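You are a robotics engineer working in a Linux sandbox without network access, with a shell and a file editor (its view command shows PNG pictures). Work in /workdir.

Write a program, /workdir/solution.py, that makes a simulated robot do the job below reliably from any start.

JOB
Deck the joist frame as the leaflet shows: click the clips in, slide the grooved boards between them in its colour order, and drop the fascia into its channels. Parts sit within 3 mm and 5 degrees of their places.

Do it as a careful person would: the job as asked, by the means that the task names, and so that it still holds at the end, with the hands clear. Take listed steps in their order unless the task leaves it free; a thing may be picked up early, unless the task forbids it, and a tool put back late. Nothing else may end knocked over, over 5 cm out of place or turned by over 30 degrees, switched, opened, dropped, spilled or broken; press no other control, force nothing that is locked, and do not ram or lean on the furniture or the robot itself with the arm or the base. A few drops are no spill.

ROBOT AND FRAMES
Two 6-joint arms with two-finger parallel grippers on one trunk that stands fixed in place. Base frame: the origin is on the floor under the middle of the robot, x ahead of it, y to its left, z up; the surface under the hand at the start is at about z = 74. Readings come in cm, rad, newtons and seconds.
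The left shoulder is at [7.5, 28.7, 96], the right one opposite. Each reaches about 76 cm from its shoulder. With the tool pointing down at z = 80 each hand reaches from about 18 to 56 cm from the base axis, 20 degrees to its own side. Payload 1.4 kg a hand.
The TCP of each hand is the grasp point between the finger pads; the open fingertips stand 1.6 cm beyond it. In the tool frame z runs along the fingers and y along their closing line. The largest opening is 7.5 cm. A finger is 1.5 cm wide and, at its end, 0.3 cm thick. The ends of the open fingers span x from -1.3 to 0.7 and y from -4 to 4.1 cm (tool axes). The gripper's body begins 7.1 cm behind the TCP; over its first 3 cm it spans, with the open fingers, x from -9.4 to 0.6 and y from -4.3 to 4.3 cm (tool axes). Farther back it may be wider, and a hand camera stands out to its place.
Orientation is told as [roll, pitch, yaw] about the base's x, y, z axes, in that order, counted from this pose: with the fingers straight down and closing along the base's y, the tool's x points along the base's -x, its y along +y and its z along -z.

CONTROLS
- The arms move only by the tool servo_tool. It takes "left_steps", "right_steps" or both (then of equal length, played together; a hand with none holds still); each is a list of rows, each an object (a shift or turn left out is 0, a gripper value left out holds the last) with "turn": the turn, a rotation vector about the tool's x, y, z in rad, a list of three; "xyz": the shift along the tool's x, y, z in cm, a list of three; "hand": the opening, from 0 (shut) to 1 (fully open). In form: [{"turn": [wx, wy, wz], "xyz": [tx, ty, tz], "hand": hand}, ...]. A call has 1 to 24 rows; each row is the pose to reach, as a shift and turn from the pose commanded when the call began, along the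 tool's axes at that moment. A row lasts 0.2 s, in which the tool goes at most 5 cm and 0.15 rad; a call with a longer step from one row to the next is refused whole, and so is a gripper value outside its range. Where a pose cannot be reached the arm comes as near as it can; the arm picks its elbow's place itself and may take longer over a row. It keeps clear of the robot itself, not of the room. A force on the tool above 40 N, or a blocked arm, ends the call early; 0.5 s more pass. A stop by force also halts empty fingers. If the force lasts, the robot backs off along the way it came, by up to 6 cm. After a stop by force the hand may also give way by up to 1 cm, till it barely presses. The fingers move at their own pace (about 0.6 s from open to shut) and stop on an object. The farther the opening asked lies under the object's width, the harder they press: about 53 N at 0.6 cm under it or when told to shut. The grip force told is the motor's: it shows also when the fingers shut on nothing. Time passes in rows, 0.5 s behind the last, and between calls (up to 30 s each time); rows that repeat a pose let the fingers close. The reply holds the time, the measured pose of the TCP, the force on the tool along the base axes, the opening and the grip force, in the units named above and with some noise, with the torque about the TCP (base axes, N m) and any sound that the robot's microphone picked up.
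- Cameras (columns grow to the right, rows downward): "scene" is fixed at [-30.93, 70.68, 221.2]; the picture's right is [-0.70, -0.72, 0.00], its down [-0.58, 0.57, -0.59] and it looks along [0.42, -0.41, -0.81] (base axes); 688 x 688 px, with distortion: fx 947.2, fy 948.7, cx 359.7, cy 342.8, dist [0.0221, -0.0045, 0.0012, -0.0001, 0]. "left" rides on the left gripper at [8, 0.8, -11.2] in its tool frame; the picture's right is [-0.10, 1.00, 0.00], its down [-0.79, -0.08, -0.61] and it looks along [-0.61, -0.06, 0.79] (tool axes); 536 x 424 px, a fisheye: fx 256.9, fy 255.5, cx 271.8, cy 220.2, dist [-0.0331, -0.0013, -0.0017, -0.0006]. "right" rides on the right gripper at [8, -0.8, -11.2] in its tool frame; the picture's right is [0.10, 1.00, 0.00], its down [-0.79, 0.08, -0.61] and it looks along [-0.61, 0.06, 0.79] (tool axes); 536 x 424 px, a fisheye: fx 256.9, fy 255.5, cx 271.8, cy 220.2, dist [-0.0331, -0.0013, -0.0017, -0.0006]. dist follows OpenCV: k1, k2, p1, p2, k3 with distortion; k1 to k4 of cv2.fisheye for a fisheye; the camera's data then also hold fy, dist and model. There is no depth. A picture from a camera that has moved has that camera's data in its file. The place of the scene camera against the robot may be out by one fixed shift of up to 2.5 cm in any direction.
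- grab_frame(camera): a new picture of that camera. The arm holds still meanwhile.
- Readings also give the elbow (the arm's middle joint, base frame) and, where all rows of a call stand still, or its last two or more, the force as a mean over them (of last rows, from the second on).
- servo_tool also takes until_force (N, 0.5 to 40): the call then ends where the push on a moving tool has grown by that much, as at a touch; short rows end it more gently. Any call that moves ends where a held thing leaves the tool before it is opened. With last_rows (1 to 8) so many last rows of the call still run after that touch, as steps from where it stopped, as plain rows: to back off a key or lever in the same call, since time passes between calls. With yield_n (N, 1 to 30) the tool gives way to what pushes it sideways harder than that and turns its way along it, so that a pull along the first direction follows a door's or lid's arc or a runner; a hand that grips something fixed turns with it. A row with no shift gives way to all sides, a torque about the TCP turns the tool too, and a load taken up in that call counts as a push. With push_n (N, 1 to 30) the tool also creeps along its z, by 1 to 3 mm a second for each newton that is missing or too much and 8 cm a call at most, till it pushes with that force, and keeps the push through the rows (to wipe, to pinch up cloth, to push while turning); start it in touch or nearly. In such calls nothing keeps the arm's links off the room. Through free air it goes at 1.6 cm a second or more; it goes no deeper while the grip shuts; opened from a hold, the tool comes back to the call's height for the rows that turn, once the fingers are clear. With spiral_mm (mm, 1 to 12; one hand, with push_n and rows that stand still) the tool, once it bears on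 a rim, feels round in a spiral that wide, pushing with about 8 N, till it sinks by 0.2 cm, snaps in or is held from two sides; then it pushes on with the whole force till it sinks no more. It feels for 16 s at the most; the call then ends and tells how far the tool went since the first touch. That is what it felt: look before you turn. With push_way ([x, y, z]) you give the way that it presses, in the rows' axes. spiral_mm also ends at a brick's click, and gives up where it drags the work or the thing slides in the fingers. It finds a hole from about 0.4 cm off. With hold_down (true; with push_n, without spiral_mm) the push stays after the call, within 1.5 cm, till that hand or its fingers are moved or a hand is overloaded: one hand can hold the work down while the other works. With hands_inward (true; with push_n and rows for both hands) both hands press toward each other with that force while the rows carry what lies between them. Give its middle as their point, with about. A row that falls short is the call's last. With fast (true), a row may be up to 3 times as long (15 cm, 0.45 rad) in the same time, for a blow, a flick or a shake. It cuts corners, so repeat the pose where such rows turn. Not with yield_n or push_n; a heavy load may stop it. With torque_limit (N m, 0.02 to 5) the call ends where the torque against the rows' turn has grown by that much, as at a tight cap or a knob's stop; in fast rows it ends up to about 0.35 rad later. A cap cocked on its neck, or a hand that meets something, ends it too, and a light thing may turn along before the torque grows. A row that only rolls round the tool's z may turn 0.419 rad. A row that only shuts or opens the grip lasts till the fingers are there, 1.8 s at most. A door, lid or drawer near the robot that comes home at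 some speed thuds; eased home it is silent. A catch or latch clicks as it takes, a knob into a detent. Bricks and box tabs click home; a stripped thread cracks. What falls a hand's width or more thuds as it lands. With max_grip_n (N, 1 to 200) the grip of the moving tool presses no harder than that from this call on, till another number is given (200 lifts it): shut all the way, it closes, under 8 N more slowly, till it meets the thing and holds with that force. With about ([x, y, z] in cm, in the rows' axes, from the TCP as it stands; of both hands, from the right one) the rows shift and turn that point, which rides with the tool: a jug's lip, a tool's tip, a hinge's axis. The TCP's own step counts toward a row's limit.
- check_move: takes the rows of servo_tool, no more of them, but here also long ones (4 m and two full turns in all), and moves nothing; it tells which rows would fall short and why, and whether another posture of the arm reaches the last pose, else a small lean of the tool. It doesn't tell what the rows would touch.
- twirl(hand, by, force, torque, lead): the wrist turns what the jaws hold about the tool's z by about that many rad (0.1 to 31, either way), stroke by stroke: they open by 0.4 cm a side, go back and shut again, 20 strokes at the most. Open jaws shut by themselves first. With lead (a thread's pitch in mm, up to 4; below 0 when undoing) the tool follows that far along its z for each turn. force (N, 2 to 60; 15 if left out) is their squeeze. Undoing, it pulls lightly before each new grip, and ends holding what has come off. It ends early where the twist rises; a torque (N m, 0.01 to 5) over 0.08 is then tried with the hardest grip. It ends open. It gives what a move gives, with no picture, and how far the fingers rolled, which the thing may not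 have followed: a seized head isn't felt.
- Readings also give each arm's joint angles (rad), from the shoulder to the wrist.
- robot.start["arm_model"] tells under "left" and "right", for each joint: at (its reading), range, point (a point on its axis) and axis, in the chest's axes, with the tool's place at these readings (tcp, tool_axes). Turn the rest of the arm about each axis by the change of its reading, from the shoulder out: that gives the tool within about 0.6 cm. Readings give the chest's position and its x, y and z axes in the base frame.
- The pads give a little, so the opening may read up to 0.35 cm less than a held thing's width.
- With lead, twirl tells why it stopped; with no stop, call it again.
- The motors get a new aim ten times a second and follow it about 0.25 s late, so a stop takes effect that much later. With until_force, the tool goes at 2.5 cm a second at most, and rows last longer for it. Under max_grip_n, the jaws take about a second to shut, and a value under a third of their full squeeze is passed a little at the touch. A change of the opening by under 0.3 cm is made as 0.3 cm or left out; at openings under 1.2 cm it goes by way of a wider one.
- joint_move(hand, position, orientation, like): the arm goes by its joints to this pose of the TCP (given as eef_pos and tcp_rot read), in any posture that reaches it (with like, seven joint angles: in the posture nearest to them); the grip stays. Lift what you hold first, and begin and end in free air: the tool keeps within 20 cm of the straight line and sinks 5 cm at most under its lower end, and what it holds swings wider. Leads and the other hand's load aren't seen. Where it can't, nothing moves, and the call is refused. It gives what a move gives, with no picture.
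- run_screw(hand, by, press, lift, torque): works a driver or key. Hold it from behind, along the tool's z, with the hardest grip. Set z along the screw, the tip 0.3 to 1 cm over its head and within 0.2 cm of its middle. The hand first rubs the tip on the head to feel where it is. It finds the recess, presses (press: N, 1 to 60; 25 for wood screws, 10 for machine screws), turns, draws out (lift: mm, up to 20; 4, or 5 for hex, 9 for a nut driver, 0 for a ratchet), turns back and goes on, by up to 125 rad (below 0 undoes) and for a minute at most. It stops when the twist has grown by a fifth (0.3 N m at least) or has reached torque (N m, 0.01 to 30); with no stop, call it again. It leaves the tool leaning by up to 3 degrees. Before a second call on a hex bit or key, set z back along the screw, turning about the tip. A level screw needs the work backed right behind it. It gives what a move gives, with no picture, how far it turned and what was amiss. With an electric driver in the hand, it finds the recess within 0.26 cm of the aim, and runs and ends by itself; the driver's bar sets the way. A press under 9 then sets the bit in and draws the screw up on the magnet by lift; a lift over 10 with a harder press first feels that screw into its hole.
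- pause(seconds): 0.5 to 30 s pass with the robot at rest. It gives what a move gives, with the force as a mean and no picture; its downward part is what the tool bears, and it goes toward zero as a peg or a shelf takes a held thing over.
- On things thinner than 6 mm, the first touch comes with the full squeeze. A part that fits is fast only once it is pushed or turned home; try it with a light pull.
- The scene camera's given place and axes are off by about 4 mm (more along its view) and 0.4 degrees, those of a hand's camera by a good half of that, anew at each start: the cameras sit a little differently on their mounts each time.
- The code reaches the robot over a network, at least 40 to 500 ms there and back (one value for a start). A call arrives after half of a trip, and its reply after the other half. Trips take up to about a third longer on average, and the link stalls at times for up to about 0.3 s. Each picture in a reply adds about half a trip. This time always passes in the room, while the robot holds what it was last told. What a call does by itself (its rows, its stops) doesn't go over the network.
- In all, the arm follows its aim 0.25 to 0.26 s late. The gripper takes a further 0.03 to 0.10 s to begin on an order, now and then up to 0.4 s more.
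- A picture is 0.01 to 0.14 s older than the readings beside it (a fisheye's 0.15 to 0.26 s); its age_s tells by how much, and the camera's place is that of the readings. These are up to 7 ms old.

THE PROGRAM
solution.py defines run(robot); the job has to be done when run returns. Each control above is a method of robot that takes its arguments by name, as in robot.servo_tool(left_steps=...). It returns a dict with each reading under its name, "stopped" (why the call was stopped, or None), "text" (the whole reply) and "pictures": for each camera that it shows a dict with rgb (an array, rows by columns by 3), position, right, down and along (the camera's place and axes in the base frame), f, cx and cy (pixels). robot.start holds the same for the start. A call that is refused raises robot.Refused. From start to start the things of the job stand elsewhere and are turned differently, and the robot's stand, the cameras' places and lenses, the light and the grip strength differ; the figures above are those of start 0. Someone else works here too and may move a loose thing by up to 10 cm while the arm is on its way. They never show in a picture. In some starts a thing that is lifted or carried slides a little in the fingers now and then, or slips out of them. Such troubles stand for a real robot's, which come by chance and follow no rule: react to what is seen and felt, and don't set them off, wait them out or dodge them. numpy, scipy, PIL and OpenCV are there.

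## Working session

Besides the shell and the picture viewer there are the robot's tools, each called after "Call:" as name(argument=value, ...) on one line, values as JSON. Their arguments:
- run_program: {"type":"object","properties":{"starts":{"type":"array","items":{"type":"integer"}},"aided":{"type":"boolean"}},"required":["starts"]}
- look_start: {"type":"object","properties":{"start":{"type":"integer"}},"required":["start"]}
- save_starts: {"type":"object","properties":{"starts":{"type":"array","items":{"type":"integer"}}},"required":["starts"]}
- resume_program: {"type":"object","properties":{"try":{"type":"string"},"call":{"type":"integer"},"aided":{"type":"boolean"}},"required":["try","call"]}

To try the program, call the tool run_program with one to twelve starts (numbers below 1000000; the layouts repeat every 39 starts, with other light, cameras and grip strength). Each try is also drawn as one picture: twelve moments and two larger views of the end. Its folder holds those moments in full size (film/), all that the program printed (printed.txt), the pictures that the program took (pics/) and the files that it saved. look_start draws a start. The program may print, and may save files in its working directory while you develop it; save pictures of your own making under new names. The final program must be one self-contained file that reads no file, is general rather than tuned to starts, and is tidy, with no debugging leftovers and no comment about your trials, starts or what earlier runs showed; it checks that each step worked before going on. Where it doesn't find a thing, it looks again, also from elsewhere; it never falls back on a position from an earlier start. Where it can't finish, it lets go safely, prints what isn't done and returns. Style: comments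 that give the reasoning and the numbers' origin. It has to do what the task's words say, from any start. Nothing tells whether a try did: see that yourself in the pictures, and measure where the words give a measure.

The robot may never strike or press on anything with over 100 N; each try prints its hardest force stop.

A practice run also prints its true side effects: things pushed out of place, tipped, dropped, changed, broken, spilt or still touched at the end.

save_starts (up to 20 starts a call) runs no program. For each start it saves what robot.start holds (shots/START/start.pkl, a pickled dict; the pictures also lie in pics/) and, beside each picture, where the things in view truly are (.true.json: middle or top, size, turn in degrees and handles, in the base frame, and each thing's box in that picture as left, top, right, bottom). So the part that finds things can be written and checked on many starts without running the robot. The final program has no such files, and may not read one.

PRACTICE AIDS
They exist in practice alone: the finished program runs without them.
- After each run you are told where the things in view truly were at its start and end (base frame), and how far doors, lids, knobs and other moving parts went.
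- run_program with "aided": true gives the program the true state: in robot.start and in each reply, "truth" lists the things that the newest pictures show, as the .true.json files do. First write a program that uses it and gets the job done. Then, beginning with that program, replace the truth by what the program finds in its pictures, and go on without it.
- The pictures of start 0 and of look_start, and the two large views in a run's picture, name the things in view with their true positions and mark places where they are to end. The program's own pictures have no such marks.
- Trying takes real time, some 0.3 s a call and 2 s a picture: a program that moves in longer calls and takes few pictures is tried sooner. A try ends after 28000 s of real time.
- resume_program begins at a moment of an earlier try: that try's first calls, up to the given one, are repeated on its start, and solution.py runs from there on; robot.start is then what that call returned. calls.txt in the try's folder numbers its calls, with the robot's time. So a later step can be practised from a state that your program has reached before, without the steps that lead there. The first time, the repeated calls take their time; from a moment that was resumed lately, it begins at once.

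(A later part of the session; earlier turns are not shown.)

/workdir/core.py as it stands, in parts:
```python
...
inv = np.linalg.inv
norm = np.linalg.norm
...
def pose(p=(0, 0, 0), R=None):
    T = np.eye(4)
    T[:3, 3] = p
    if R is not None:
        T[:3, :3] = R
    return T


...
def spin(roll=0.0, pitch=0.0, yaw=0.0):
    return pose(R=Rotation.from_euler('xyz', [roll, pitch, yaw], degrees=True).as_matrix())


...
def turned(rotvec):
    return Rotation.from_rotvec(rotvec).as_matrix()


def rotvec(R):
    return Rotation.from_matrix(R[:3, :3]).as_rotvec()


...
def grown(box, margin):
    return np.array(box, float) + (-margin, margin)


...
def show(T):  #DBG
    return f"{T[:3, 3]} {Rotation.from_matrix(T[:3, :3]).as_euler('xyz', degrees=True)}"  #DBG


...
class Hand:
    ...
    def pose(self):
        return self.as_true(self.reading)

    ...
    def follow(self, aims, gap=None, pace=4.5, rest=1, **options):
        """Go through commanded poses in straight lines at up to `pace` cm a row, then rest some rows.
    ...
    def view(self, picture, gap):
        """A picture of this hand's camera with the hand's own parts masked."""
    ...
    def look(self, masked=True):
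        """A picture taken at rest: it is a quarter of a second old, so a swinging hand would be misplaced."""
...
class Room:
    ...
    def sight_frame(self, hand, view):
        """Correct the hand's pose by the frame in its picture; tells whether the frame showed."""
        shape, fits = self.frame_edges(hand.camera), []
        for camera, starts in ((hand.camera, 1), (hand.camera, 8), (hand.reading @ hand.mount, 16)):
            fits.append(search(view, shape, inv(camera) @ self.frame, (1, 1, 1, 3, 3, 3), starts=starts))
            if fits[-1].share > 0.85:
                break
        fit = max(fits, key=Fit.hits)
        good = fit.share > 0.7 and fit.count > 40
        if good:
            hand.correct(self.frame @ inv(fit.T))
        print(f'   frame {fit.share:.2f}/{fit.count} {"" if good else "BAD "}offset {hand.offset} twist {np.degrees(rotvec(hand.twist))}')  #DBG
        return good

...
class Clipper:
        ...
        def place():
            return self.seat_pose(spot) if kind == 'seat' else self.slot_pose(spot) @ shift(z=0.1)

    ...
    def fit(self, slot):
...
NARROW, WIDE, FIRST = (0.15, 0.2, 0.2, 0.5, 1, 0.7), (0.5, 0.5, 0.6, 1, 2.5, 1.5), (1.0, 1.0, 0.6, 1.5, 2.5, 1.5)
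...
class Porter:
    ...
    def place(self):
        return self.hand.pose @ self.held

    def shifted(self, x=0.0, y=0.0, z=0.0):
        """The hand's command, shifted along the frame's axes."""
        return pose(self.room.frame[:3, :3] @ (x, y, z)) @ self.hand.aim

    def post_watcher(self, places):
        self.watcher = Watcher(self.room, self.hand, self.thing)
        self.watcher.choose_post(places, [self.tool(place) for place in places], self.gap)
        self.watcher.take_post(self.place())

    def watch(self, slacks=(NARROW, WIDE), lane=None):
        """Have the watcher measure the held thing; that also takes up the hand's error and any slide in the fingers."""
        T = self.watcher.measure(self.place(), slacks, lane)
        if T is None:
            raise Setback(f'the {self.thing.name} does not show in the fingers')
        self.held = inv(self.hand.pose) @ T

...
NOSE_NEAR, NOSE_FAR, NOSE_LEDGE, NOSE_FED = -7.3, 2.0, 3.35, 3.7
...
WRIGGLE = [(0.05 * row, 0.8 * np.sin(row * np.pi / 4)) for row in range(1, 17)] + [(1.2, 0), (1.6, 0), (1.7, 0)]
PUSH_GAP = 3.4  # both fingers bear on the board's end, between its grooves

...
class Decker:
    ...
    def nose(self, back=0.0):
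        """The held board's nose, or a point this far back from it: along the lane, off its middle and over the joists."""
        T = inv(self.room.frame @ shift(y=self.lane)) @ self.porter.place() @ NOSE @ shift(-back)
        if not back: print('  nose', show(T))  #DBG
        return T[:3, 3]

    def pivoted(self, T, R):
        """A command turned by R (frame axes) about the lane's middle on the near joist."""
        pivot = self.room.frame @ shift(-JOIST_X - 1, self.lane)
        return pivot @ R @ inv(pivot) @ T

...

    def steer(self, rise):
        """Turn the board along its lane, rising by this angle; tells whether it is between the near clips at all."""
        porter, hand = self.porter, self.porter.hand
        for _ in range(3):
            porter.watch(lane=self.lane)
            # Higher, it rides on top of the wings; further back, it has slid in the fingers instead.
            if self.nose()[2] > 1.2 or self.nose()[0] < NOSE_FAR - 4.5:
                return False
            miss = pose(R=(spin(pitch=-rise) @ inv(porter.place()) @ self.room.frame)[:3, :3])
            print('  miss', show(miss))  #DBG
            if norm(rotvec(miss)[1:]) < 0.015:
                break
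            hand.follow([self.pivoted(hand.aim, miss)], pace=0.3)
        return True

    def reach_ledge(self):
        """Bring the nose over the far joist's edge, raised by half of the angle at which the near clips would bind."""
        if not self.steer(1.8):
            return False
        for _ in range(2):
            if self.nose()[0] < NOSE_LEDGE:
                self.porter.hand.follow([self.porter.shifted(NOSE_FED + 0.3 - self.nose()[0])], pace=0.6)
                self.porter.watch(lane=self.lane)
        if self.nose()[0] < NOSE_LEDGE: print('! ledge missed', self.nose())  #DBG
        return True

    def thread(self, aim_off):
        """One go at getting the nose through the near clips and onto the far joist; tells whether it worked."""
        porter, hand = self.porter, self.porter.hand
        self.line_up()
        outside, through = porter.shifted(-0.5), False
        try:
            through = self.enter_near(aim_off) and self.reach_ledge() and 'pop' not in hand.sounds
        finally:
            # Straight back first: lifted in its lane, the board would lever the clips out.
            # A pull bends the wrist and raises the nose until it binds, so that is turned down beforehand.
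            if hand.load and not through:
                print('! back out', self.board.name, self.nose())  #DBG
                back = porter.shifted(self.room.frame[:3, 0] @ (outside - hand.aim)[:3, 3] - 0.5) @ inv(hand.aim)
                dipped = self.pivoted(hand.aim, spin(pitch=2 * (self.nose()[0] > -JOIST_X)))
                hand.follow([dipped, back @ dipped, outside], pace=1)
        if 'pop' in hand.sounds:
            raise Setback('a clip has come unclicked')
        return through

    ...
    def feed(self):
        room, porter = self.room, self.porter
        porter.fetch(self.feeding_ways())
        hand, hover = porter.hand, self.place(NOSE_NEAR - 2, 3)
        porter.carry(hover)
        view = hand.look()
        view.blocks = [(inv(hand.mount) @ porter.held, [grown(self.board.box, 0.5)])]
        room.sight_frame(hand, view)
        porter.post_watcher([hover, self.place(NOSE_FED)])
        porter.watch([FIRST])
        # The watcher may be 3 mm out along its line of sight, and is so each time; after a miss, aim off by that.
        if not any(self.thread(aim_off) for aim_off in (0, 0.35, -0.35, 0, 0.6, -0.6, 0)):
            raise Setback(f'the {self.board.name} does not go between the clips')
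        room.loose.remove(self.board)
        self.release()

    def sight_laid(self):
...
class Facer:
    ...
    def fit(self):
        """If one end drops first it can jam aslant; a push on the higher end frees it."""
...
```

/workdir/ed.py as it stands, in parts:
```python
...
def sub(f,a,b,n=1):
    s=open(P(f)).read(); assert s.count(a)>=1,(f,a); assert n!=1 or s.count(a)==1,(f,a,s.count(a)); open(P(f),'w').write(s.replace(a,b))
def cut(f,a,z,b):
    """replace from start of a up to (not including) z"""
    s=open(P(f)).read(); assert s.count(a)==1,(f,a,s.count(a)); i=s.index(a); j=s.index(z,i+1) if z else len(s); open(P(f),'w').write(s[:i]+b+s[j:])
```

```bash
cd /workdir && cat src/65_watch.py src/70_porter.py
```

```text
# ---------------------------------------------------------------------------
# One hand watches the other's work
# ---------------------------------------------------------------------------

WATCH_GAP = 1.5  # nearly shut, the watcher's fingers hide least
# Tool poses from which to watch: frame x, distance to the work's side, height over the frame, lean, turn to the work.
POSTS = list(itertools.product(range(-22, 3, 4), (15, 19, 23), (13, 17, 21), (20, 35), (0, 20, 40, 60)))
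# How far a held thing may be from where the readings put it (cm and degrees): after a short move, after a
# long one or a slide in the fingers, and when it has just been brought from elsewhere.
NARROW, WIDE, FIRST = (0.15, 0.2, 0.2, 0.5, 1, 0.7), (0.5, 0.5, 0.6, 1, 2.5, 1.5), (1.0, 1.0, 0.6, 1.5, 2.5, 1.5)


class Watcher:
    """The idle hand's camera. The working hand's own is blind to the far end of a long part, and cannot tell
    where it is to a millimetre; part and frame in one picture from the side do.
    """

    def __init__(self, room, worker, thing):
        self.room, self.worker, self.hand, self.thing = room, worker, room.other(worker), thing
        self.post = None

    def blocks(self, camera, tool, gap, lane=None):
        return [(inv(camera) @ tool, hand_boxes(gap)),
                (inv(camera) @ self.room.frame, self.room.fittings(lane) + FRAME_SOLIDS)]

    def choose_post(self, places, tools, gap):
        """Find the post with the best sight of the thing at these places, well clear of the worker at these tool poses."""
        room, hand, thing = self.room, self.hand, self.thing
        view = hand.view(hand.first_picture, WATCH_GAP)
        side = (inv(room.frame) @ places[0])[1, 3]
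        rated = []
        for x, y, z, lean, yaw in POSTS:
            T = room.frame @ tool_at((x, side - hand.mirror * y, z), lean, hand.mirror * yaw)
            camera, merit = T @ hand.mount, np.inf
            if not view.sees(view.project(apply(inv(camera), [place[:3, 3] for place in places]))).any():
                continue
            view.blocks = []
            frame = room.frame_edges(camera).outline(view, inv(camera) @ room.frame)[2].sum()
            for place, tool in zip(places, tools):
                view.blocks = self.blocks(camera, tool, gap)
                before = inv(camera) @ place
                seen = view.shows(apply(before, box_outline(thing, before).points)).mean()
                ends = view.shows(apply(before, corners(thing.box))).reshape(2, 4).any(1).mean()
                # Accuracy goes with what is in sight, both ends above all, and with nearness; a flat view blurs the top.
                way = (camera - place)[:3, 3]
                merit = min(merit, seen * ends * np.sqrt(frame) * min(way[2] / norm(way), 0.7) / norm(way))
            rated.append((merit, T))
        for merit, T in sorted(rated, key=lambda post: -post[0]):
            own = np.vstack([apply(T, corners(box)) for box in hand_boxes(WATCH_GAP)])
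            apart = min(min(distance_to_box(own, tool, box).min() for box in hand_boxes(gap)) for tool in tools)
            apart = min([apart] + [distance_to_box(apply(tool, corners(box)), T, mine).min()
                                   for tool in tools for box in hand_boxes(gap) for mine in hand_boxes(WATCH_GAP)])
            if apart > 4 and hand.strain(T) < 1.5 and room.clearance(hand, T, WATCH_GAP) > 2.5:
                print(f'POST {merit:.3f} apart {apart:.1f}', (inv(room.frame) @ T)[:3, 3] - (0, side, 0), 'lean', round(np.degrees(np.arccos(-T[2, 2]))), 'yaw', round(heading(T @ pose(R=DOWN))))  #DBG
                self.post = T
                return
        raise Setback(f'the {hand.side} hand finds no place to watch from')

    def take_post(self, load=None):
        """Go to the post and fix its pose by the frame, once: the work will hide most of that. `load` is the thing's pose."""
        room, hand = self.room, self.hand
        room.go(hand, self.post, WATCH_GAP)
        view = hand.look()
        view.blocks = self.blocks(hand.camera, self.worker.pose, self.worker.gap)[:1]
        if load is not None:
            view.blocks.append((inv(hand.camera) @ load, [grown(self.thing.box, 0.8)]))
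        if not room.sight_frame(hand, view):
            raise Setback('the frame does not show')

    def measure(self, guess, slacks, lane=None):
        """The thing's pose, or None if it is not about there."""
        room, hand, thing = self.room, self.hand, self.thing
        view = hand.look()
        view.blocks, fits = self.blocks(hand.camera, self.worker.pose, self.worker.gap, lane), []
        for slack in slacks:
            fits.append(track(view, thing, inv(hand.camera) @ guess, slack))
            print(f'   watch {fits[-1].share:.2f}/{fits[-1].count} off {show(inv(guess) @ hand.camera @ fits[-1].T)}')  #DBG
        # Each wider slack has to explain the picture clearly better.
        fit = fits[np.argmax([fit.hits() * 0.93 ** k for k, fit in enumerate(fits)])]
        LOG[-1].update(held=fit.T, size=thing.size, blocks=view.blocks, camera=hand.camera, guess=guess, slack=slack, frame=room.frame, fittings=room.fittings(), name=thing.name)  #DBG
        return hand.camera @ fit.T if fit.share > 0.6 and fit.count > 30 else None


# ---------------------------------------------------------------------------
# Picking up and setting down the long parts
# ---------------------------------------------------------------------------

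# The table round the frame, less 3 cm at its edges, and the strip before the frame that the boards are fed along.
BENCH = ((-25.5, 12.5), (-46, 37), (-FRAME_HEIGHT, 0))
FEED_STRIP = ((-25, -10), (-9.2, 9.2), (-FRAME_HEIGHT, 5))
SPOTS = [shift(x, y, -FRAME_HEIGHT) @ spin(yaw=yaw)
         for x in range(-24, 12, 3) for y in range(-42, 37, 3) for yaw in range(0, 180, 30)]
DRAG_GAP = 2.0


def grasp(behind, depth, lean):
    """Tool pose in a long thing's axes: across its width, with the fingertips this deep under its top."""
    return tool_at((-behind, 0, -depth), lean) @ inv(FINGERTIP)


class Porter:
    """Brings a board or the fascia into a hand that can also do what comes next with it.

    `grasps` are (cost, tool pose in the thing's axes); a way is a hand and the index of a grasp.
    """

    def __init__(self, room, thing, grasps):
        self.room, self.thing, self.grasps = room, thing, grasps
        self.barred = []  # (hand, tool pose) that the arm fell short of
        self.all_ways = [(hand, k) for hand in room.hands for k in range(len(grasps))]
        self.hand = self.held = self.origin = self.watcher = None

    @property
    def gap(self):
        return self.thing.size[1] + 1.3

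    def is_barred(self, hand, tool):
        return any(other is hand and norm((T - tool)[:3, 3]) < 3 and norm(rotvec(inv(T) @ tool)) < 0.3 for other, T in self.barred)

    def ways(self, places, among=None, flips=(0, 180), but=()):
        """The ways that can hold the thing in all these places and lift it off the first: {way: (cost, flip)}."""
        found = {}
        for hand, k in self.all_ways if among is None else among:
            cost, tool = self.grasps[k]
            for flip in flips:
                tools = [place @ spin(yaw=flip) @ tool for place in places]
                tools.append(shift(z=4) @ tools[0])
                if self.is_barred(hand, tools[0]):
                    continue
                strain = 0
                for T in tools:
                    strain += hand.strain(T) / len(tools)
                    if strain == np.inf:
                        break
                else:
                    spare = min(self.room.clearance(hand, T, self.gap, (self.thing, *but)) for T in tools)
                    if spare > 0.4 and (but or self.room.in_sight(hand, shift(z=3) @ tools[0], self.thing, places[0]) > 0.6):
                        found[hand, k] = min(found.get((hand, k), (np.inf,)), (cost + strain + 3 * max(0, 2 - spare), flip))
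        return found

    def room_round(self, spot, keep_clear=()):
        """How far the thing, lying there, is from all else; 0 if it is off the table."""
        room = self.room
        outline = apply(spot, self.thing.shape().points) * (1, 1, 0) + (0, 0, TABLE + 1)
        if distance_to_box(outline, room.frame, BENCH).max() > 0:
            return 0
        return min(distance_to_box(outline, T, box).min() for T, box in room.obstacles(self.thing) + [(room.frame, box) for box in keep_clear])

    def relocate(self, onward, keep_clear=()):
        """Move the thing to a spot nearby with 2.5 cm of room all round, from which one of the `onward` ways can take it with ease."""
        thing, options = self.thing, []
        here = self.ways([thing.T])
        spots = [self.room.frame @ shift(z=thing.size[2]) @ spot for spot in SPOTS] if here else []

        def effort(spot):  # the way there, and how near the table's front edge it would come if it fell over
            brink = apply(inv(self.room.frame) @ spot, corners(thing.box))[:, 0].min() - BENCH[0][0]
            return 0.15 * norm((spot - thing.T)[:2, 3]) + 0.4 * max(0, thing.size[2] - 1 - brink)

        for extra, spot in sorted(((effort(spot), spot) for spot in spots), key=lambda pair: pair[0]):
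            if len(options) > 400 or (options and extra > min(option[0] for option in options) - 1):
                break
            if self.room_round(spot, keep_clear) < 2.5:
                continue
            after = [cost + onward[way][0] - min(onward.values())[0] for way, (cost, _) in self.ways([spot], onward).items()]
            for way, (cost, flip) in self.ways([spot], here).items() if after else ():
                turn = norm(rotvec(inv(thing.T) @ spot @ spin(yaw=flip - here[way][1])))
                options.append((extra + turn + min(after) + cost + here[way][0] - min(here.values())[0], way, spot @ spin(yaw=flip)))
        if not options:
            return self.drag()
        _, way, spot = min(options, key=lambda option: option[0])
        print('RELOCATE', self.thing.name, way[0].side, way[1], _, show(inv(self.room.frame) @ spot))  #DBG
        self.pick(way, here[way][1])
        self.put(spot)

    def approach(self, hand, tool, above, gap):
        try:
            self.room.travel(hand, hand.drawn_in(shift(z=above) @ tool), gap)
        except Setback:
            if hand.told('out of reach'):
                self.barred.append((hand, tool))
            raise

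    def drawing_cost(self, hand, T):
        spare = self.room.clearance(hand, T, DRAG_GAP, [self.thing])
        return hand.strain(T) + max(0, 2 - spare) if spare > 0.3 else np.inf

    def drag(self):
        """Where the fingers cannot get astride a board, their tips draw it out by its top."""
        room, thing, options = self.room, self.thing, []
        tools = [(hand, tool_at(thing.T[:3, 3], lean, yaw) @ inv(POINT))
                 for hand in room.hands for lean in (30, 15, 0, -15, -25) for yaw in (-60, -30, 0, 30, 60)]

        cost = self.drawing_cost
        tools = [(cost(hand, T) + cost(hand, shift(z=3) @ T), hand, T) for hand, T in tools if thing.size == BOARD]
        tools = [tool for tool in tools if tool[0] < np.inf]
        for length, angle in itertools.product((4, 6, 9) if tools else (), np.radians(range(0, 360, 30))):
            way = length * np.array([np.cos(angle), np.sin(angle), 0])
            rooms = [self.room_round(pose(part * way) @ thing.T) for part in (0, 0.25, 0.5, 0.75, 1)]
            if rooms[-1] > 1.5 and min(rooms) > min(rooms[0], 1) - 0.1:
                after = min(self.ways([pose(way) @ thing.T]).values(), default=(np.inf,))[0]
                options += [(after + 0.15 * length + first + cost(hand, pose(way) @ T), hand, T, way) for first, hand, T in tools]
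        total, hand, tool, way = min(options, key=lambda option: option[0], default=(np.inf, None, None, None))
        if total == np.inf:
            raise Setback(f'no hand can move the {thing.name} to a better place')
        print('DRAG', hand.side, total, show(tool @ pose(R=DOWN)), way)  #DBG
        self.draw(hand, inv(thing.T) @ tool, [pose(way) @ thing.T])
        thing.T = None

    def draw(self, hand, tool, places):
        """Press on the thing's top with the tool in this pose on it, and lead it through these places."""
        room, thing = self.room, self.thing
        self.approach(hand, thing.T @ tool, 3, DRAG_GAP)
        room.sight(hand, thing)
        hand.settle(shift(z=1) @ thing.T @ tool, 0.3, 2, 0.3)
        # A command 1.2 cm too deep presses with 3 to 7 N, several times the thing's weight.
        hand.slide(((thing.T @ tool - hand.pose)[2, 3] - 1.2) * UP, pace=0.8)
        touch = inv(thing.T) @ hand.pose
        hand.follow([hand.as_read(place @ inv(thing.T) @ hand.as_true(hand.aim)) for place in places], pace=0.8)
        # The table's friction holds the arm back by a centimetre, and the fingertips by 5 mm more than the readings tell.
        last_leg = ((places[-1] - [thing.T, *places][-2]) @ touch)[:3, 3]
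        for _ in range(4):
            miss = ((places[-1] @ touch - hand.pose)[:3, 3] + 0.5 * last_leg / norm(last_leg)) * (1, 1, 0)
            if norm(miss) > 0.2 and norm((hand.aim - hand.reading)[:2, 3]) < 3:
                hand.slide(miss, pace=0.5)
        # It must not make up for that as it lifts.
        hand.slide((hand.reading - hand.aim)[:3, 3] * (0.8, 0.8, 0), pace=1, rest=0)
        hand.slide(6 * UP, pace=1.5)
        thing.T = places[-1]

    def fetch(self, onward):
        """Pick the thing up in one of the `onward` ways, if need be after moving it; gives that way's flip."""
        for _ in range(3):
            self.room.find(self.thing)
            if self.thing.size == FALLEN:
                raise Setback('the fascia has fallen over')
            here = self.ways([self.thing.T], onward)
            if here:
                way = min(here, key=lambda way: here[way][0] + onward[way][0])
                print('FETCH', self.thing.name, way[0].side, way[1], here[way], onward[way])  #DBG
                self.pick(way, here[way][1])
                return onward[way][1]
            self.relocate(onward)
        raise Setback(f'the {self.thing.name} lies out of reach')

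    def pick(self, way, flip):
        room, thing = self.room, self.thing
        hand, tool = way[0], self.grasps[way[1]][1]
        thing.T = thing.T @ spin(yaw=flip)
        astride = -(tool @ FINGERTIP)[2, 3]
        self.approach(hand, thing.T @ tool, astride + 4, self.gap)
        room.sight(hand, thing)
        # Line up 1 cm over its top, then come down astride it.
        for _ in range(2):
            hand.settle(shift(z=astride + 1) @ thing.T @ tool, 0.15, above=0.4)
            room.sight(hand, thing)
            if norm((thing.T @ tool - hand.pose)[:2, 3]) < 0.3:
                break
        hand.settle(thing.T @ tool, 0.3, 2, 0.25)
        if norm((thing.T @ tool - hand.pose)[:3, 3]) > 0.9:
            if hand.told('out of reach'):
                self.barred.append((hand, thing.T @ tool))
            hand.slide(5 * UP, pace=1.5)
            raise Setback(f'the fingers do not get astride the {thing.name}')
        held = inv(hand.pose) @ thing.T
        print('  grasp off', show(inv(held) @ inv(tool)))  #DBG
        hand.grip(0)
        self.hand, self.held, self.origin = hand, between_pads(held), thing.T
        thing.T = None
        if abs(hand.gap - thing.size[1]) > 0.6:
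            self.let_go()
            raise Setback(f'the fingers missed the {thing.name}')
        hand.load, hand.cargo = thing.size[1], apply(self.held, corners(thing.box))
        hand.slide(3 * UP, pace=1.2, rest=0)

    def tool(self, place):
        """Where the tool is when the held thing is at this place."""
        return place @ inv(self.held)

    def place(self):
        return self.hand.pose @ self.held

    def shifted(self, x=0.0, y=0.0, z=0.0):
        """The hand's command, shifted along the frame's axes."""
        return pose(self.room.frame[:3, :3] @ (x, y, z)) @ self.hand.aim

    def post_watcher(self, places):
        self.watcher = Watcher(self.room, self.hand, self.thing)
        self.watcher.choose_post(places, [self.tool(place) for place in places], self.gap)
        self.watcher.take_post(self.place())

    def watch(self, slacks=(NARROW, WIDE), lane=None):
        """Have the watcher measure the held thing; that also takes up the hand's error and any slide in the fingers."""
        T = self.watcher.measure(self.place(), slacks, lane)
        if T is None:
            raise Setback(f'the {self.thing.name} does not show in the fingers')
        self.held = inv(self.hand.pose) @ T

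    def spare(self, tool):
        """How far the hand and its load are from all else with the tool in this pose."""
        room, thing = self.room, self.thing
        underside = apply(tool @ self.held @ shift(z=-thing.size[2]), thing.shape().points)
        return min(room.clearance(self.hand, tool, self.gap), *(distance_to_box(underside, T, box).min() for T, box in room.obstacles(thing)))

    def carry(self, place, watched=False):
        """Bring the held thing here slowly and as low as it can go, so that it would not fall far if it slipped.

        Its far end may be 2 cm from where the readings put it, so it passes all else by 3.5 cm where it can.
        """
        room, hand = self.room, self.hand
        target = hand.drawn_in(self.tool(place))
        hang = self.tool(place)[2, 3] - place[2, 3] + self.thing.size[2]
        ends = [(T, self.spare(T)) for T in (hand.pose, target)]

        def free(T):
            return self.spare(T) > min(3.5, *(spare - 0.2 + 0.4 * norm((T - end)[:3, 3]) for end, spare in ends))

        for height in TABLE + hang + np.array([3, 6, 8.5, 10.5]):
            way = [hand.pose, *room.way(hand, target, height)]
            if all(free(between(a, b, part)) for a, b in zip(way, way[1:]) for part in np.arange(1, 13) / 12):
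                break
        print('CARRY', self.thing.name, round(height - TABLE - hang, 1))  #DBG
        (room.go if watched else room.travel)(hand, target, height=height, pace=2.2)

    def put(self, spot):
        self.carry(shift(z=3) @ spot)
        self.hand.settle(self.tool(shift(z=1) @ spot), 0.4, 2, 0.3)
        # The arm hangs back by half a centimetre; a command 0.8 cm too deep sets the thing down with about 1 N.
        self.hand.slide((spot[2, 3] - (self.hand.pose @ self.held)[2, 3] - 0.8) * UP, pace=0.6)
        print('  put', show(inv(spot) @ self.hand.pose @ self.held))  #DBG
        self.thing.rest_at(self.hand.pose @ self.held)
        self.let_go()

    def let_go(self):
        self.hand.grip(self.gap)
        self.hand.slide(5 * UP, pace=1.5)

    def unload(self):
        """After a setback: put what is still in the hand back where it came from."""
        if self.hand and self.hand.load:
            self.put(self.origin)
```

```bash
cd /workdir && cat s4.py && cat src/80_fascia.py src/78_fallen.py src/89_dev.py && cat ed.py final.sh build.sh
```

```text
import glob,re,numpy as np
def nums(l): return [float(x) for x in re.findall(r'-?\d+\.\d*(?:e-?\d+)?',l)]
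rows=[]
for f in sorted(glob.glob('runs/03[6-9]*/trace.txt')+glob.glob('runs/040*/trace.txt')+glob.glob('runs/05*/trace.txt')):
    L=open(f).read().split('\n'); i=0
    while i<len(L):
        if L[i].startswith('  miss'):
            nose=nums(L[i-1])
            if len(nose)==6 and nose[0]<3:
                cmd=0; pop=0; missed=0; j=i; last=None; first=nose; n=0; zs=[]; fin=None
                while j<len(L) and not L[j].startswith(('  laid','! back out','Setback')):
                    if L[j].startswith('  miss') and re.match(r'   [lr] t=',L[j+1]) and ' n=' in L[j+1] and (last is None or last[0]<2.7) and int(re.search(r' n=(\d+)',L[j+1])[1])<5: cmd+=-nums(L[j])[4]; n+=1
                    if L[j].startswith('  miss'): fin=nums(L[j-1])
                    if L[j].startswith('  nose'): last=nums(L[j])
                    pop|='heard: pop' in L[j]; missed|='ledge missed' in L[j]; j+=1
                rows.append((f[5:-10],round(cmd,1),n,first[2],first[4],fin[2],fin[4],last[0],last[2],int(pop),int(missed))); i=j
        i+=1
print(len(rows))
R=np.array([r[1:] for r in rows])
for lo,hi in ((-9,1),(1,1.5),(1.5,2),(2,2.5),(2.5,3),(3,3.5),(3.5,9)):
    m=(R[:,0]>=lo)&(R[:,0]<hi); print(lo,hi,m.sum(),'pop',R[m,8].sum(),'miss',R[m,9].sum(),'nose z',R[m,4].mean().round(2))
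for r in rows:
    if r[-1] or r[-2]: print(r)
# ---------------------------------------------------------------------------
# Fascia
# ---------------------------------------------------------------------------

# At home it stands on the table, with 1.7 mm of play across and 2.4 mm along it.
FASCIA_X = -9.4
# Held by its top 2 cm, it gets 1.7 cm into the channels before the far finger would meet the boards.
FASCIA_GRASPS = [(abs(lean - 15) / 10 + behind / 3, grasp(behind, 2.0, lean)) for behind in (0, 3) for lean in range(0, 50, 5)]
FOOT = shift(z=-7.5)  # amid its underside
RELEASE = -2.7


class Facer:
    """Lowers the fascia into its channels and lets it drop the last 2 cm."""

    def __init__(self, room):
        self.room, self.fascia, self.flip = room, room.fascia, 0
        self.porter = Porter(room, room.fascia, FASCIA_GRASPS)

    def place(self, x=0.0, y=0.0, foot=-FRAME_HEIGHT):
        """The fascia this far from home, with its foot at this height."""
        return self.room.frame @ shift(FASCIA_X + x, y, foot) @ spin(yaw=90 + self.flip) @ inv(FOOT)

    def fitting_ways(self):
        """The grasp may end up 2 cm off the middle, either way, and the arm must not be stretched even then."""
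        self.flip = 0
        return self.porter.ways([self.place(foot=RELEASE), self.place(-1, 2, 3), self.place(-1, -2, 3)], but=['frame'])

    def misses(self, T, place):
        """How far the fascia's lower corners at T, right then left, are from those at `place`, along the frame's axes."""
        ends = [(s * self.fascia.size[0] / 2, 0, 0) for s in ((1, -1) if self.flip else (-1, 1))]
        miss = (apply(T @ FOOT, ends) - apply(place @ FOOT, ends)) @ self.room.frame[:3, :3]
        print('  fascia', show(inv(self.room.frame) @ T @ FOOT @ spin(yaw=-90 - self.flip)), 'miss', miss.ravel())  #DBG
        return miss

    def near(self, place, within):
        return np.all(np.abs(self.misses(self.porter.place(), place)) < within)

    def foot(self):
        return (inv(self.room.frame) @ self.porter.place() @ FOOT)[:3, 3] - (FASCIA_X, 0, 0)

    def clear_strip(self):
        """The boards are fed in from the front, where the fascia may be standing."""
        with contextlib.suppress(Setback):  # if it shows nowhere, it is not in the way either
            self.room.find(self.fascia)
        if self.fascia.T is not None and self.fascia.size == STANDING and \
                distance_to_box(apply(self.fascia.T, self.fascia.shape().points), self.room.frame, FEED_STRIP).min() < 2:
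            try:
                self.porter.relocate(self.fitting_ways(), [FEED_STRIP])
            finally:
                self.porter.unload()

    def line_up(self, y):
        """Bring the foot between the rails' top and the channels', 3 mm before its place; tells whether it got there.

        The arm swallows 7 mm of any turn from going up to going down, so the last steps all go down.
        """
        porter, hand, high = self.porter, self.porter.hand, self.place(-0.4, y, 2.0)
        for _ in range(3):
            hand.settle(porter.tool(high), 0.15, 2, 0.6, 0.006, porter.held @ FOOT)
            porter.watch()
            if self.near(self.place(-0.4, y, self.foot()[2]), (0.2, 0.25, 0.15)):
                break
        for foot in (0.7, -0.3, -0.3):
            hand.follow([porter.shifted(*((-0.3, y, foot) - self.foot()))], pace=0.5)
            porter.watch()
            if self.foot()[2] < -0.05:
                break
        return self.near(self.place(-0.3, y, -0.5), (0.3, 0.3, 0.55))

    def enter(self):
        """Lean it lightly on the rails' ends, which guide it one way, and rock it the other while it sinks."""
        porter, hand, aim_off = self.porter, self.porter.hand, 0
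        for _ in range(6):
            if self.line_up(aim_off):
                x, y, z = -self.foot() + (0.5, aim_off, CHANNEL_TOP - 1.1)
                hand.send([porter.shifted(x * min(1, row / 3), y + 0.55 * np.sin(max(0, row - 4) * np.pi / 4), z * row / 24)
                           for row in range(1, 25)])
                hand.follow([porter.shifted(-0.2, 0, max(RELEASE - self.foot()[2], -1))], pace=0.4)
                porter.watch()
                # A corner on a channel's rim would be 1.7 cm too high, one before a channel 2 cm too near.
                if self.near(self.place(foot=RELEASE), (0.9, 0.7, 1.0)):
                    return
                right, left = self.misses(porter.place(), self.place())[:, 2]
                if abs(right - left) > 1:  # the end that stays up has overshot its channel
                    aim_off += 0.28 * np.sign(right - left)
            hand.follow([porter.shifted(-0.3, 0, 0.6), porter.shifted(-0.5, 0, 3.0 - self.foot()[2])], pace=1)
            porter.watch()
        raise Setback('the fascia does not enter its channels')

    def sight_home(self):
        """Its pose if it is in the channels, which leave it free only to stand high or aslant."""
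        return self.porter.watcher.measure(self.place(), [(0.1, 0.1, 0.2, 0.5, 0.5, 0.3), (0.1, 0.1, 1.2, 0.5, 3, 0.3)])

    def drop_in(self):
        room, porter = self.room, self.porter
        room.review()
        Righter(porter).stand_up()
        self.flip = porter.fetch(self.fitting_ways())
        hand, hover = porter.hand, self.place(-1.5, 0, 4)
        # It would hide the frame from the watcher, so it waits on the worker's side until that has had its look.
        lows = [[self.place(-x, y, foot) for y in (-24 * hand.mirror, 0)] for foot in (-2, 1) for x in (6, 9, 12)]
        lows = [way for way in lows if all(hand.strain(T) < 1.5 and porter.spare(T) > 3.4 for T in map(porter.tool, way))]
        wait, *onward = lows[0] if lows else [self.place(-1.5, -24 * hand.mirror, 5.5)]
        porter.carry(wait)
        porter.post_watcher([hover, self.place(foot=RELEASE)])
        for place in onward + [hover]:
            porter.carry(place, watched=True)
        porter.watch([FIRST])
        try:
            self.enter()
        except Slip:
            if self.sight_home() is None:  # else it has dropped in by itself
                raise
        room.loose.remove(self.fascia)
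        hand.grip(self.fascia.size[1] + 0.8)
        hand.slide(3 * UP, pace=1.5)

    def fit(self):
        """If one end drops first it can jam aslant; a push on the higher end frees it."""
        room, porter, watching = self.room, self.porter, self.fascia in self.room.loose
        if watching:
            self.drop_in()
        for _ in range(3):
            if not watching:
                room.withdraw()
                porter.watcher.take_post(self.place())
            T = self.sight_home()
            if T is None:
                raise Setback('the fascia does not show in its channels')
            proud = self.misses(T, self.place())[:, 2]
            if proud.max() < 0.2 and np.ptp(proud) < 0.4:
                return
            print('! tamp fascia', proud)  #DBG
            room.tamp(np.array([FASCIA_X - 0.2, 9 * np.sign(proud[1] - proud[0]), self.fascia.height - TABLE - FRAME_HEIGHT + proud.max()]), 8)
            watching = False
        raise Setback('the fascia is not home')


# ---------------------------------------------------------------------------
# A fascia that has fallen over
# ---------------------------------------------------------------------------

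class Righter:
    """Flat, the fascia is as wide as the fingers open. So they draw it before the channels and tip it up against those."""

    def __init__(self, porter):
        self.porter, self.room, self.fascia = porter, porter.room, porter.thing
        self.goal = self.room.frame @ shift(CHANNEL_FRONT - FALLEN[1] / 2 - 1.4, 0, FALLEN[2] - FRAME_HEIGHT) @ spin(yaw=90)

    def errors(self, T):
        """How far it lies out from the channels, aside, and askew."""
        aside, out = (inv(self.goal) @ T)[:2, 3]
        return out, aside, (heading(inv(self.goal) @ T) + 90) % 180 - 90

    def steps(self, T):
        """(Where to press along it, its next place). Drawn by its middle it slides; by one end it turns about the other."""
        out, aside, askew = self.errors(T)
        ways = [(2 * np.cos(angle), 2 * np.sin(angle)) for angle in np.radians(range(0, 360, 45))]
        for way in ways + [(-aside, -out)] * bool(np.hypot(out, aside) < 3):
            yield 0, pose(self.goal[:3, :2] @ way) @ T
        for end, angle in itertools.product((-1, 1), [-7, 7] + [-askew] * bool(abs(askew) < 7)):
            hinge = shift(-end * FALLEN[0] / 2)
            yield 10 * end, T @ hinge @ spin(yaw=angle) @ inv(hinge)

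    def route(self):
        """Best-first search for steps to the goal. Each counts 2 cm, more where it is tight, and a new hold 6 cm."""
        room, rim = self.room, self.fascia.shape().points[::4] - UP / 2
        obstacles, table = room.obstacles(self.fascia), grown(BENCH, 2.5)

        def leeway(T):  # from all else, and within the table; its outline is drawn in a little, to tell a touch from worse
            outline = apply(T, rim * (0.96, 0.87, 1))
            return np.array([min(distance_to_box(outline, *obstacle).min() for obstacle in obstacles),
                             -distance_to_box(outline, room.frame, table).max()])

        least, order = np.minimum(leeway(self.fascia.T), 0.8) - 0.1, itertools.count(1)
        queue, seen = [(0, 0, 0, [(None, self.fascia.T)])], set()
        while queue and len(seen) < 2000:
            *_, cost, steps = heapq.heappop(queue)
            errors = np.array(self.errors(steps[-1][1]))
            if np.all(np.abs(errors) < (0.2, 0.2, 3)):
                return steps[1:]
            if tuple(errors // (1.5, 1.5, 4)) not in seen:
                seen.add(tuple(errors // (1.5, 1.5, 4)))
                for along, T in self.steps(steps[-1][1]):
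                    spare, (out, aside, askew) = leeway(T), self.errors(T)
                    # Nearer to the robot than 25 cm an arm gets cramped, and at 20 cm it meets the robot's body.
                    cramped = 25 - min(T[0, 3], *(apply(place, (along, 0, 0))[0] for place in (T, steps[-1][1])))
                    if np.all(spare > least) and cramped < 5:
                        total = cost + 2 + 2 * max(0, 2 - spare[0]) + 2 * max(0, cramped) + 6 * (along != steps[-1][0])
                        heapq.heappush(queue, (total + 1.5 * np.hypot(out, aside) + 0.6 * abs(askew), next(order), total, steps + [(along, T)]))
        raise Setback('the fallen fascia is hemmed in')

    def draw(self):
        """Follow the route for as long as one hold will do."""
        T, steps = self.fascia.T, self.route()
        along, run = next(itertools.groupby(steps, lambda step: step[0]))
        places, options = [place for _, place in run], []
        for hand, lean, yaw in itertools.product(self.room.hands, (20, 0, -15), (0, -35, 35, -75, 75)):
            tool = inv(T) @ tool_at(apply(T, (along, 0, 0)), lean, yaw) @ inv(POINT)
            costs = (self.porter.drawing_cost(hand, place @ tool) for place in [shift(z=3) @ T, T] + places)
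            costs = list(itertools.takewhile(lambda cost: cost < 8, costs))
            if len(costs) > 2 and not self.porter.is_barred(hand, T @ tool):
                options.append((np.mean(costs) - 2 * len(costs) + 0.02 * abs(yaw), hand, tool, places[:len(costs) - 2]))
        if not options:
            raise Setback('no hand reaches the fallen fascia')
        _, hand, tool, places = min(options, key=lambda option: option[0])
        print('DRAW', hand.side, along, len(places), [s[0] for s in steps], np.array(self.errors(T)), np.array(self.errors(places[-1])))  #DBG
        self.porter.draw(hand, tool, places[::-2][::-1])
        self.room.sight(hand, self.fascia)

    def tip_up(self):
        """Shut fingertips push it against the channels with 7 N, 3 cm too deep, and their friction takes its near edge up."""
        room, (_, width, thickness) = self.room, FALLEN

        def tool(x, z, yaw, roll=22):  # rolled, so that the tips touch before the fingers' backs
            return room.frame @ shift(CHANNEL_FRONT + x, 0, z - FRAME_HEIGHT) @ spin(pitch=-roll) @ tool_at((0, 0, 0), 0, yaw) @ inv(POINT)

        def arc(angle):  # the push eases as it nears the upright, or it would go over the channels' rims
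            radius, angle = width - np.interp(angle, (40, 75), (3, 1)), np.radians(angle)
            return (0.5 - thickness) * np.sin(angle) - radius * np.cos(angle), radius * np.sin(angle) + 0.5 * np.cos(angle) + min(angle, 0.5)

        start = -width - self.errors(self.fascia.T)[0] - 2.8
        options = [(sum(hand.strain(T) for T in tools) - roll / 5, hand, yaw, roll)
                   for hand, yaw, roll in itertools.product(room.hands, (-90, 90), (-8, 0, 10, 22))
                   for tools in [[tool(start, 0, yaw, roll), tool(start, 5, yaw, roll), tool(*arc(0), yaw), tool(*arc(85), yaw)]]
                   if min(hand.off_body(T, 0) for T in tools) > 0.5 and not self.porter.is_barred(hand, tools[0])]
        cost, hand, yaw, roll = min(options, key=lambda option: option[0], default=(np.inf, None, None, None))
        if cost == np.inf:
            raise Setback('no hand can tip the fascia up')
        print('TIP', hand.side, cost, yaw, roll)  #DBG
        self.porter.approach(hand, tool(start, 0, yaw, roll), 5, 0)
        room.sight_frame(hand, hand.look())
        hand.settle(tool(start, 1.2, yaw, roll), 0.3, 2, 0.3)
        hand.slide((tool(start, -0.2, yaw, roll) - hand.pose)[:3, 3], pace=0.5)
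        hand.move(*(tool(*arc(angle), yaw) for angle in (0, 15, 30, 45, 60, 75, 85)), pace=0.5)
        hand.slide(6 * UP, pace=1)
        self.fascia.size = STANDING
        self.fascia.rest_at(room.frame @ shift(CHANNEL_FRONT - thickness / 2) @ spin(yaw=90))
        room.review()

    def stand_up(self):
        for _ in range(10):
            self.room.find(self.fascia)
            if self.fascia.size == STANDING:
                return
            # Its ends overlap the channels' fronts by 1.2 cm.
            if np.all(np.abs(self.errors(self.fascia.T)) < (1.4, 0.6, 6)):
                return self.tip_up()
            self.draw()
        raise Setback('the fallen fascia does not get before the channels')


import glob, io, os, sys, time, traceback  #DBG
class Counter:  #DBG
    def __init__(s, robot): s.robot, s.n, s.start, s.t, s.marks, s.truth = robot, 0, robot.start, 0, [], None  #DBG
    def __getattr__(s, name):  #DBG
        if name == 'Refused': return s.robot.Refused  #DBG
        def call(**k):  #DBG
            s.n += 1; r = getattr(s.robot, name)(**k); s.last = name; s.t = r.get('time_s', s.t); s.truth = r.get('truth', s.truth); return r  #DBG
        return call  #DBG
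class Pk(pickle.Pickler):  #DBG
    def persistent_id(s, o): return 'robot' if isinstance(o, Counter) else ('cls:' + o.__name__ if isinstance(o, type) and globals().get(o.__name__) is o and o.__name__ not in ('Rotation',) else None)  #DBG
def mark(room, label=''):  #DBG
    c = room.left.robot  #DBG
    if c.last != 'servo_tool': return  #DBG
    for h in room.hands: h.reply = {k: v for k, v in h.reply.items() if k != 'pictures'}  #DBG
    Pk(open(f'ck_{c.t:.1f}.pkl', 'wb')).dump((c.n, room)); print(f'MARK {label} call {c.n} t {c.t}')  #DBG
def load_room(path, c):  #DBG
    class U(pickle.Unpickler):  #DBG
        def persistent_load(s, p): return c if p == 'robot' else globals()[p[4:]]  #DBG
    return U(open(path, 'rb')).load()  #DBG
def dev_room(robot):  #DBG
    c = Counter(robot); t = robot.start['time_s']  #DBG
    if t == 0: return Room(c)  #DBG
    start = os.getcwd().split('_start')[-1]  #DBG
    c.n, room = load_room(sorted(glob.glob(f'/workdir/runs/*_start{start}/ck_{t:.1f}.pkl'))[-1], c)  #DBG
    class Fresh: start = pickle.load(open('/workdir/shots/4/start.pkl', 'rb'))  #DBG
    fresh = Room(Fresh)  #DBG
    for a, b in [(room, fresh)] + list(zip(room.hands, fresh.hands)) + list(zip(room.loose, fresh.loose)):  #DBG
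        for k, v in vars(b).items(): vars(a).setdefault(k, v)  #DBG
    for h in room.hands: h.note(robot.start)  #DBG
    return room  #DBG
def dev_run(robot, job):  #DBG
    out = sys.stdout; sys.stdout = open('trace.txt', 'w', buffering=1); t0 = time.time()  #DBG
    try: job(dev_room(robot))  #DBG
    except Exception: traceback.print_exc(file=sys.stdout); print(traceback.format_exc()[-600:], file=out)  #DBG
    finally:  #DBG
        sys.stdout = out; pickle.dump(LOG, open('log.pkl', 'wb'))  #DBG
        print(''.join(l for l in open('trace.txt') if l.startswith('!')), f'{len(LOG)} pics {time.time() - t0:.0f}s')  #DBG
def P(f): return 'src/'+(f if f.endswith('.py') else f+'.py')
def sub(f,a,b,n=1):
    s=open(P(f)).read(); assert s.count(a)>=1,(f,a); assert n!=1 or s.count(a)==1,(f,a,s.count(a)); open(P(f),'w').write(s.replace(a,b))
def cut(f,a,z,b):
    """replace from start of a up to (not including) z"""
    s=open(P(f)).read(); assert s.count(a)==1,(f,a,s.count(a)); i=s.index(a); j=s.index(z,i+1) if z else len(s); open(P(f),'w').write(s[:i]+b+s[j:])
#!/bin/bash
# the deliverable: no debug lines
cd /workdir; python - <<'P'
import glob,re,ast
s=''.join(open(f).read() for f in sorted(glob.glob('src/[0-9]*.py')))
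s=''.join(l for l in s.splitlines(True) if not l.rstrip().endswith('#DBG'))
s=re.sub(r'\n{4,}','\n\n\n',s).rstrip()+'\n'
ast.parse(s); open('solution.py','w').write(s); print(s.count('\n'),'lines')
P
#!/bin/bash
# usage: build.sh [experiment.py]   (debug build)
cd /workdir; cat src/[0-9]*.py > core.py; cp core.py solution.py
if [ -n "$1" ]; then cat $1 >> solution.py; fi
python -c "import ast;ast.parse(open('solution.py').read())"
```

```bash
cd /workdir && python s4.py
```

```text
208
-9 1 51 pop 0.0 miss 1.0 nose z 0.28
1 1.5 30 pop 0.0 miss 1.0 nose z 0.22
1.5 2 37 pop 0.0 miss 0.0 nose z 0.22
2 2.5 41 pop 0.0 miss 1.0 nose z 0.27
2.5 3 24 pop 4.0 miss 0.0 nose z 0.33
3 3.5 14 pop 1.0 miss 1.0 nose z 0.39
3.5 9 11 pop 1.0 miss 0.0 nose z 0.28
('036_start62', 2.4, 2, -0.05, -0.05, 0.35, -2.29, 3.06, -0.08, 0, 1)
('040_start85', 4.1, 2, -0.09, 2.58, 0.66, -2.09, 3.69, 0.63, 1, 0)
('050_start206', 3.2, 2, -0.07, -0.27, 1.05, -1.96, 3.26, 1.02, 0, 1)
('050_start207', 0, 0, 0.05, -1.91, 0.05, -1.91, 3.14, -0.26, 0, 1)
('050_start209', 3.0, 2, 0.14, 0.03, 0.51, -2.14, 3.58, 0.57, 1, 0)
('051_start212', 1.4, 1, 0.06, -0.44, 0.17, -1.15, 3.08, -0.22, 0, 1)
('051_start214', 2.7, 2, 0.17, 0.05, 0.56, -2.19, 3.63, 0.84, 1, 0)
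('051_start214', 2.5, 1, 0.08, 0.72, 0.45, -1.7, 3.63, 0.64, 1, 0)
('051_start214', 2.7, 1, 0.16, 0.93, 0.39, -1.43, 3.71, 0.3, 1, 0)
('051_start220', 2.9, 2, 0.09, 0.24, 0.42, -1.51, 3.49, 0.43, 1, 0)
```

```bash
cd /workdir && cat > e1.py <<'E'
from ed import *
cut('75_boards','    def steer(self, rise):','    def thread(self','''    def steer(self, rise):
        """Turn the board along its lane, rising by this angle; tells whether it is between the near clips at all."""
        porter, hand, spare = self.porter, self.porter.hand, LEVER
        for _ in range(3):
            porter.watch(lane=self.lane)
            # Higher, it rides on top of the wings; further back, it has slid in the fingers instead.
            if self.nose()[2] > 1.2 or self.nose()[0] < NOSE_FAR - 4.5:
                return False
            miss = rotvec(spin(pitch=-rise) @ inv(porter.place()) @ self.room.frame)
            miss[1] = max(miss[1], -spare)
            print('  miss', show(pose(R=turned(miss))))  #DBG
            if norm(miss[1:]) < 0.015:
                break
            hand.follow([self.pivoted(hand.aim, pose(R=turned(miss)))], pace=0.3)
            spare += miss[1]
        return True

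    def reach_ledge(self):
        """Bring the nose over the far joist's edge. Rising by 1.8 degrees it would clear that by 3 mm."""
        porter = self.porter
        if not self.steer(1.8):
            return False
        for attempt in range(3):
            along, _, above = self.nose()
            if along >= NOSE_LEDGE:
                break
            aims = [porter.shifted(NOSE_FED + 0.3 - along)]
            if attempt and above < 0.1:  # it has run into the joist's side: back, a degree higher, and on again
                aims = [porter.shifted(-1.2)] + [self.pivoted(porter.shifted(way), spin(pitch=-1)) for way in (-1.2, 0)]
                print('! ledge caught', self.nose())  #DBG
            porter.hand.follow(aims, pace=0.6)
            porter.watch(lane=self.lane)
        if self.nose()[0] < NOSE_LEDGE: print('! ledge missed', self.nose())  #DBG
        return True

''')
sub('75_boards','''PUSH_GAP = 3.4''','''LEVER = 0.038  # rad. The grooves have this much play on the near clips' wings; raised further, a board prises them out.
PUSH_GAP = 3.4''')
sub('75_boards','''        view = hand.look()
        view.blocks = [(inv(hand.mount) @ porter.held, [grown(self.board.box, 0.5)])]
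        room.sight_frame(hand, view)
        porter.post_watcher([hover, self.place(NOSE_FED)])
        porter.watch([FIRST])
''','''        porter.post_watcher([hover, self.place(NOSE_FED)])
        grasped = porter.held
        porter.watch([FIRST])
        # The board cannot slide far across the fingers, so that part of the surprise is the arm's own error.
        error = (porter.place() @ inv(grasped) - hand.pose)[:3, 3] * (0, 1, 1)
        hand.offset, porter.held = hand.offset + error, inv(pose(error) @ hand.pose) @ porter.place()
        print('  arm error', error)  #DBG
''')
sub('50_room','''        good = fit.share > 0.7 and fit.count > 40
''','''        # A few edges are easily mismatched, so they may not put the hand further from its reading than it ever strays.
        strayed = norm((self.frame @ inv(hand.mount @ fit.T) - hand.reading)[:3, 3] / (1.8, 2.6, 2.0)) > 1
        good = fit.share > 0.7 and fit.count > (120 if strayed else 40)
''')
E
python e1.py && ./build.sh x8.py && cat x8.py
```

```text
def run(robot): dev_run(robot,work)
```

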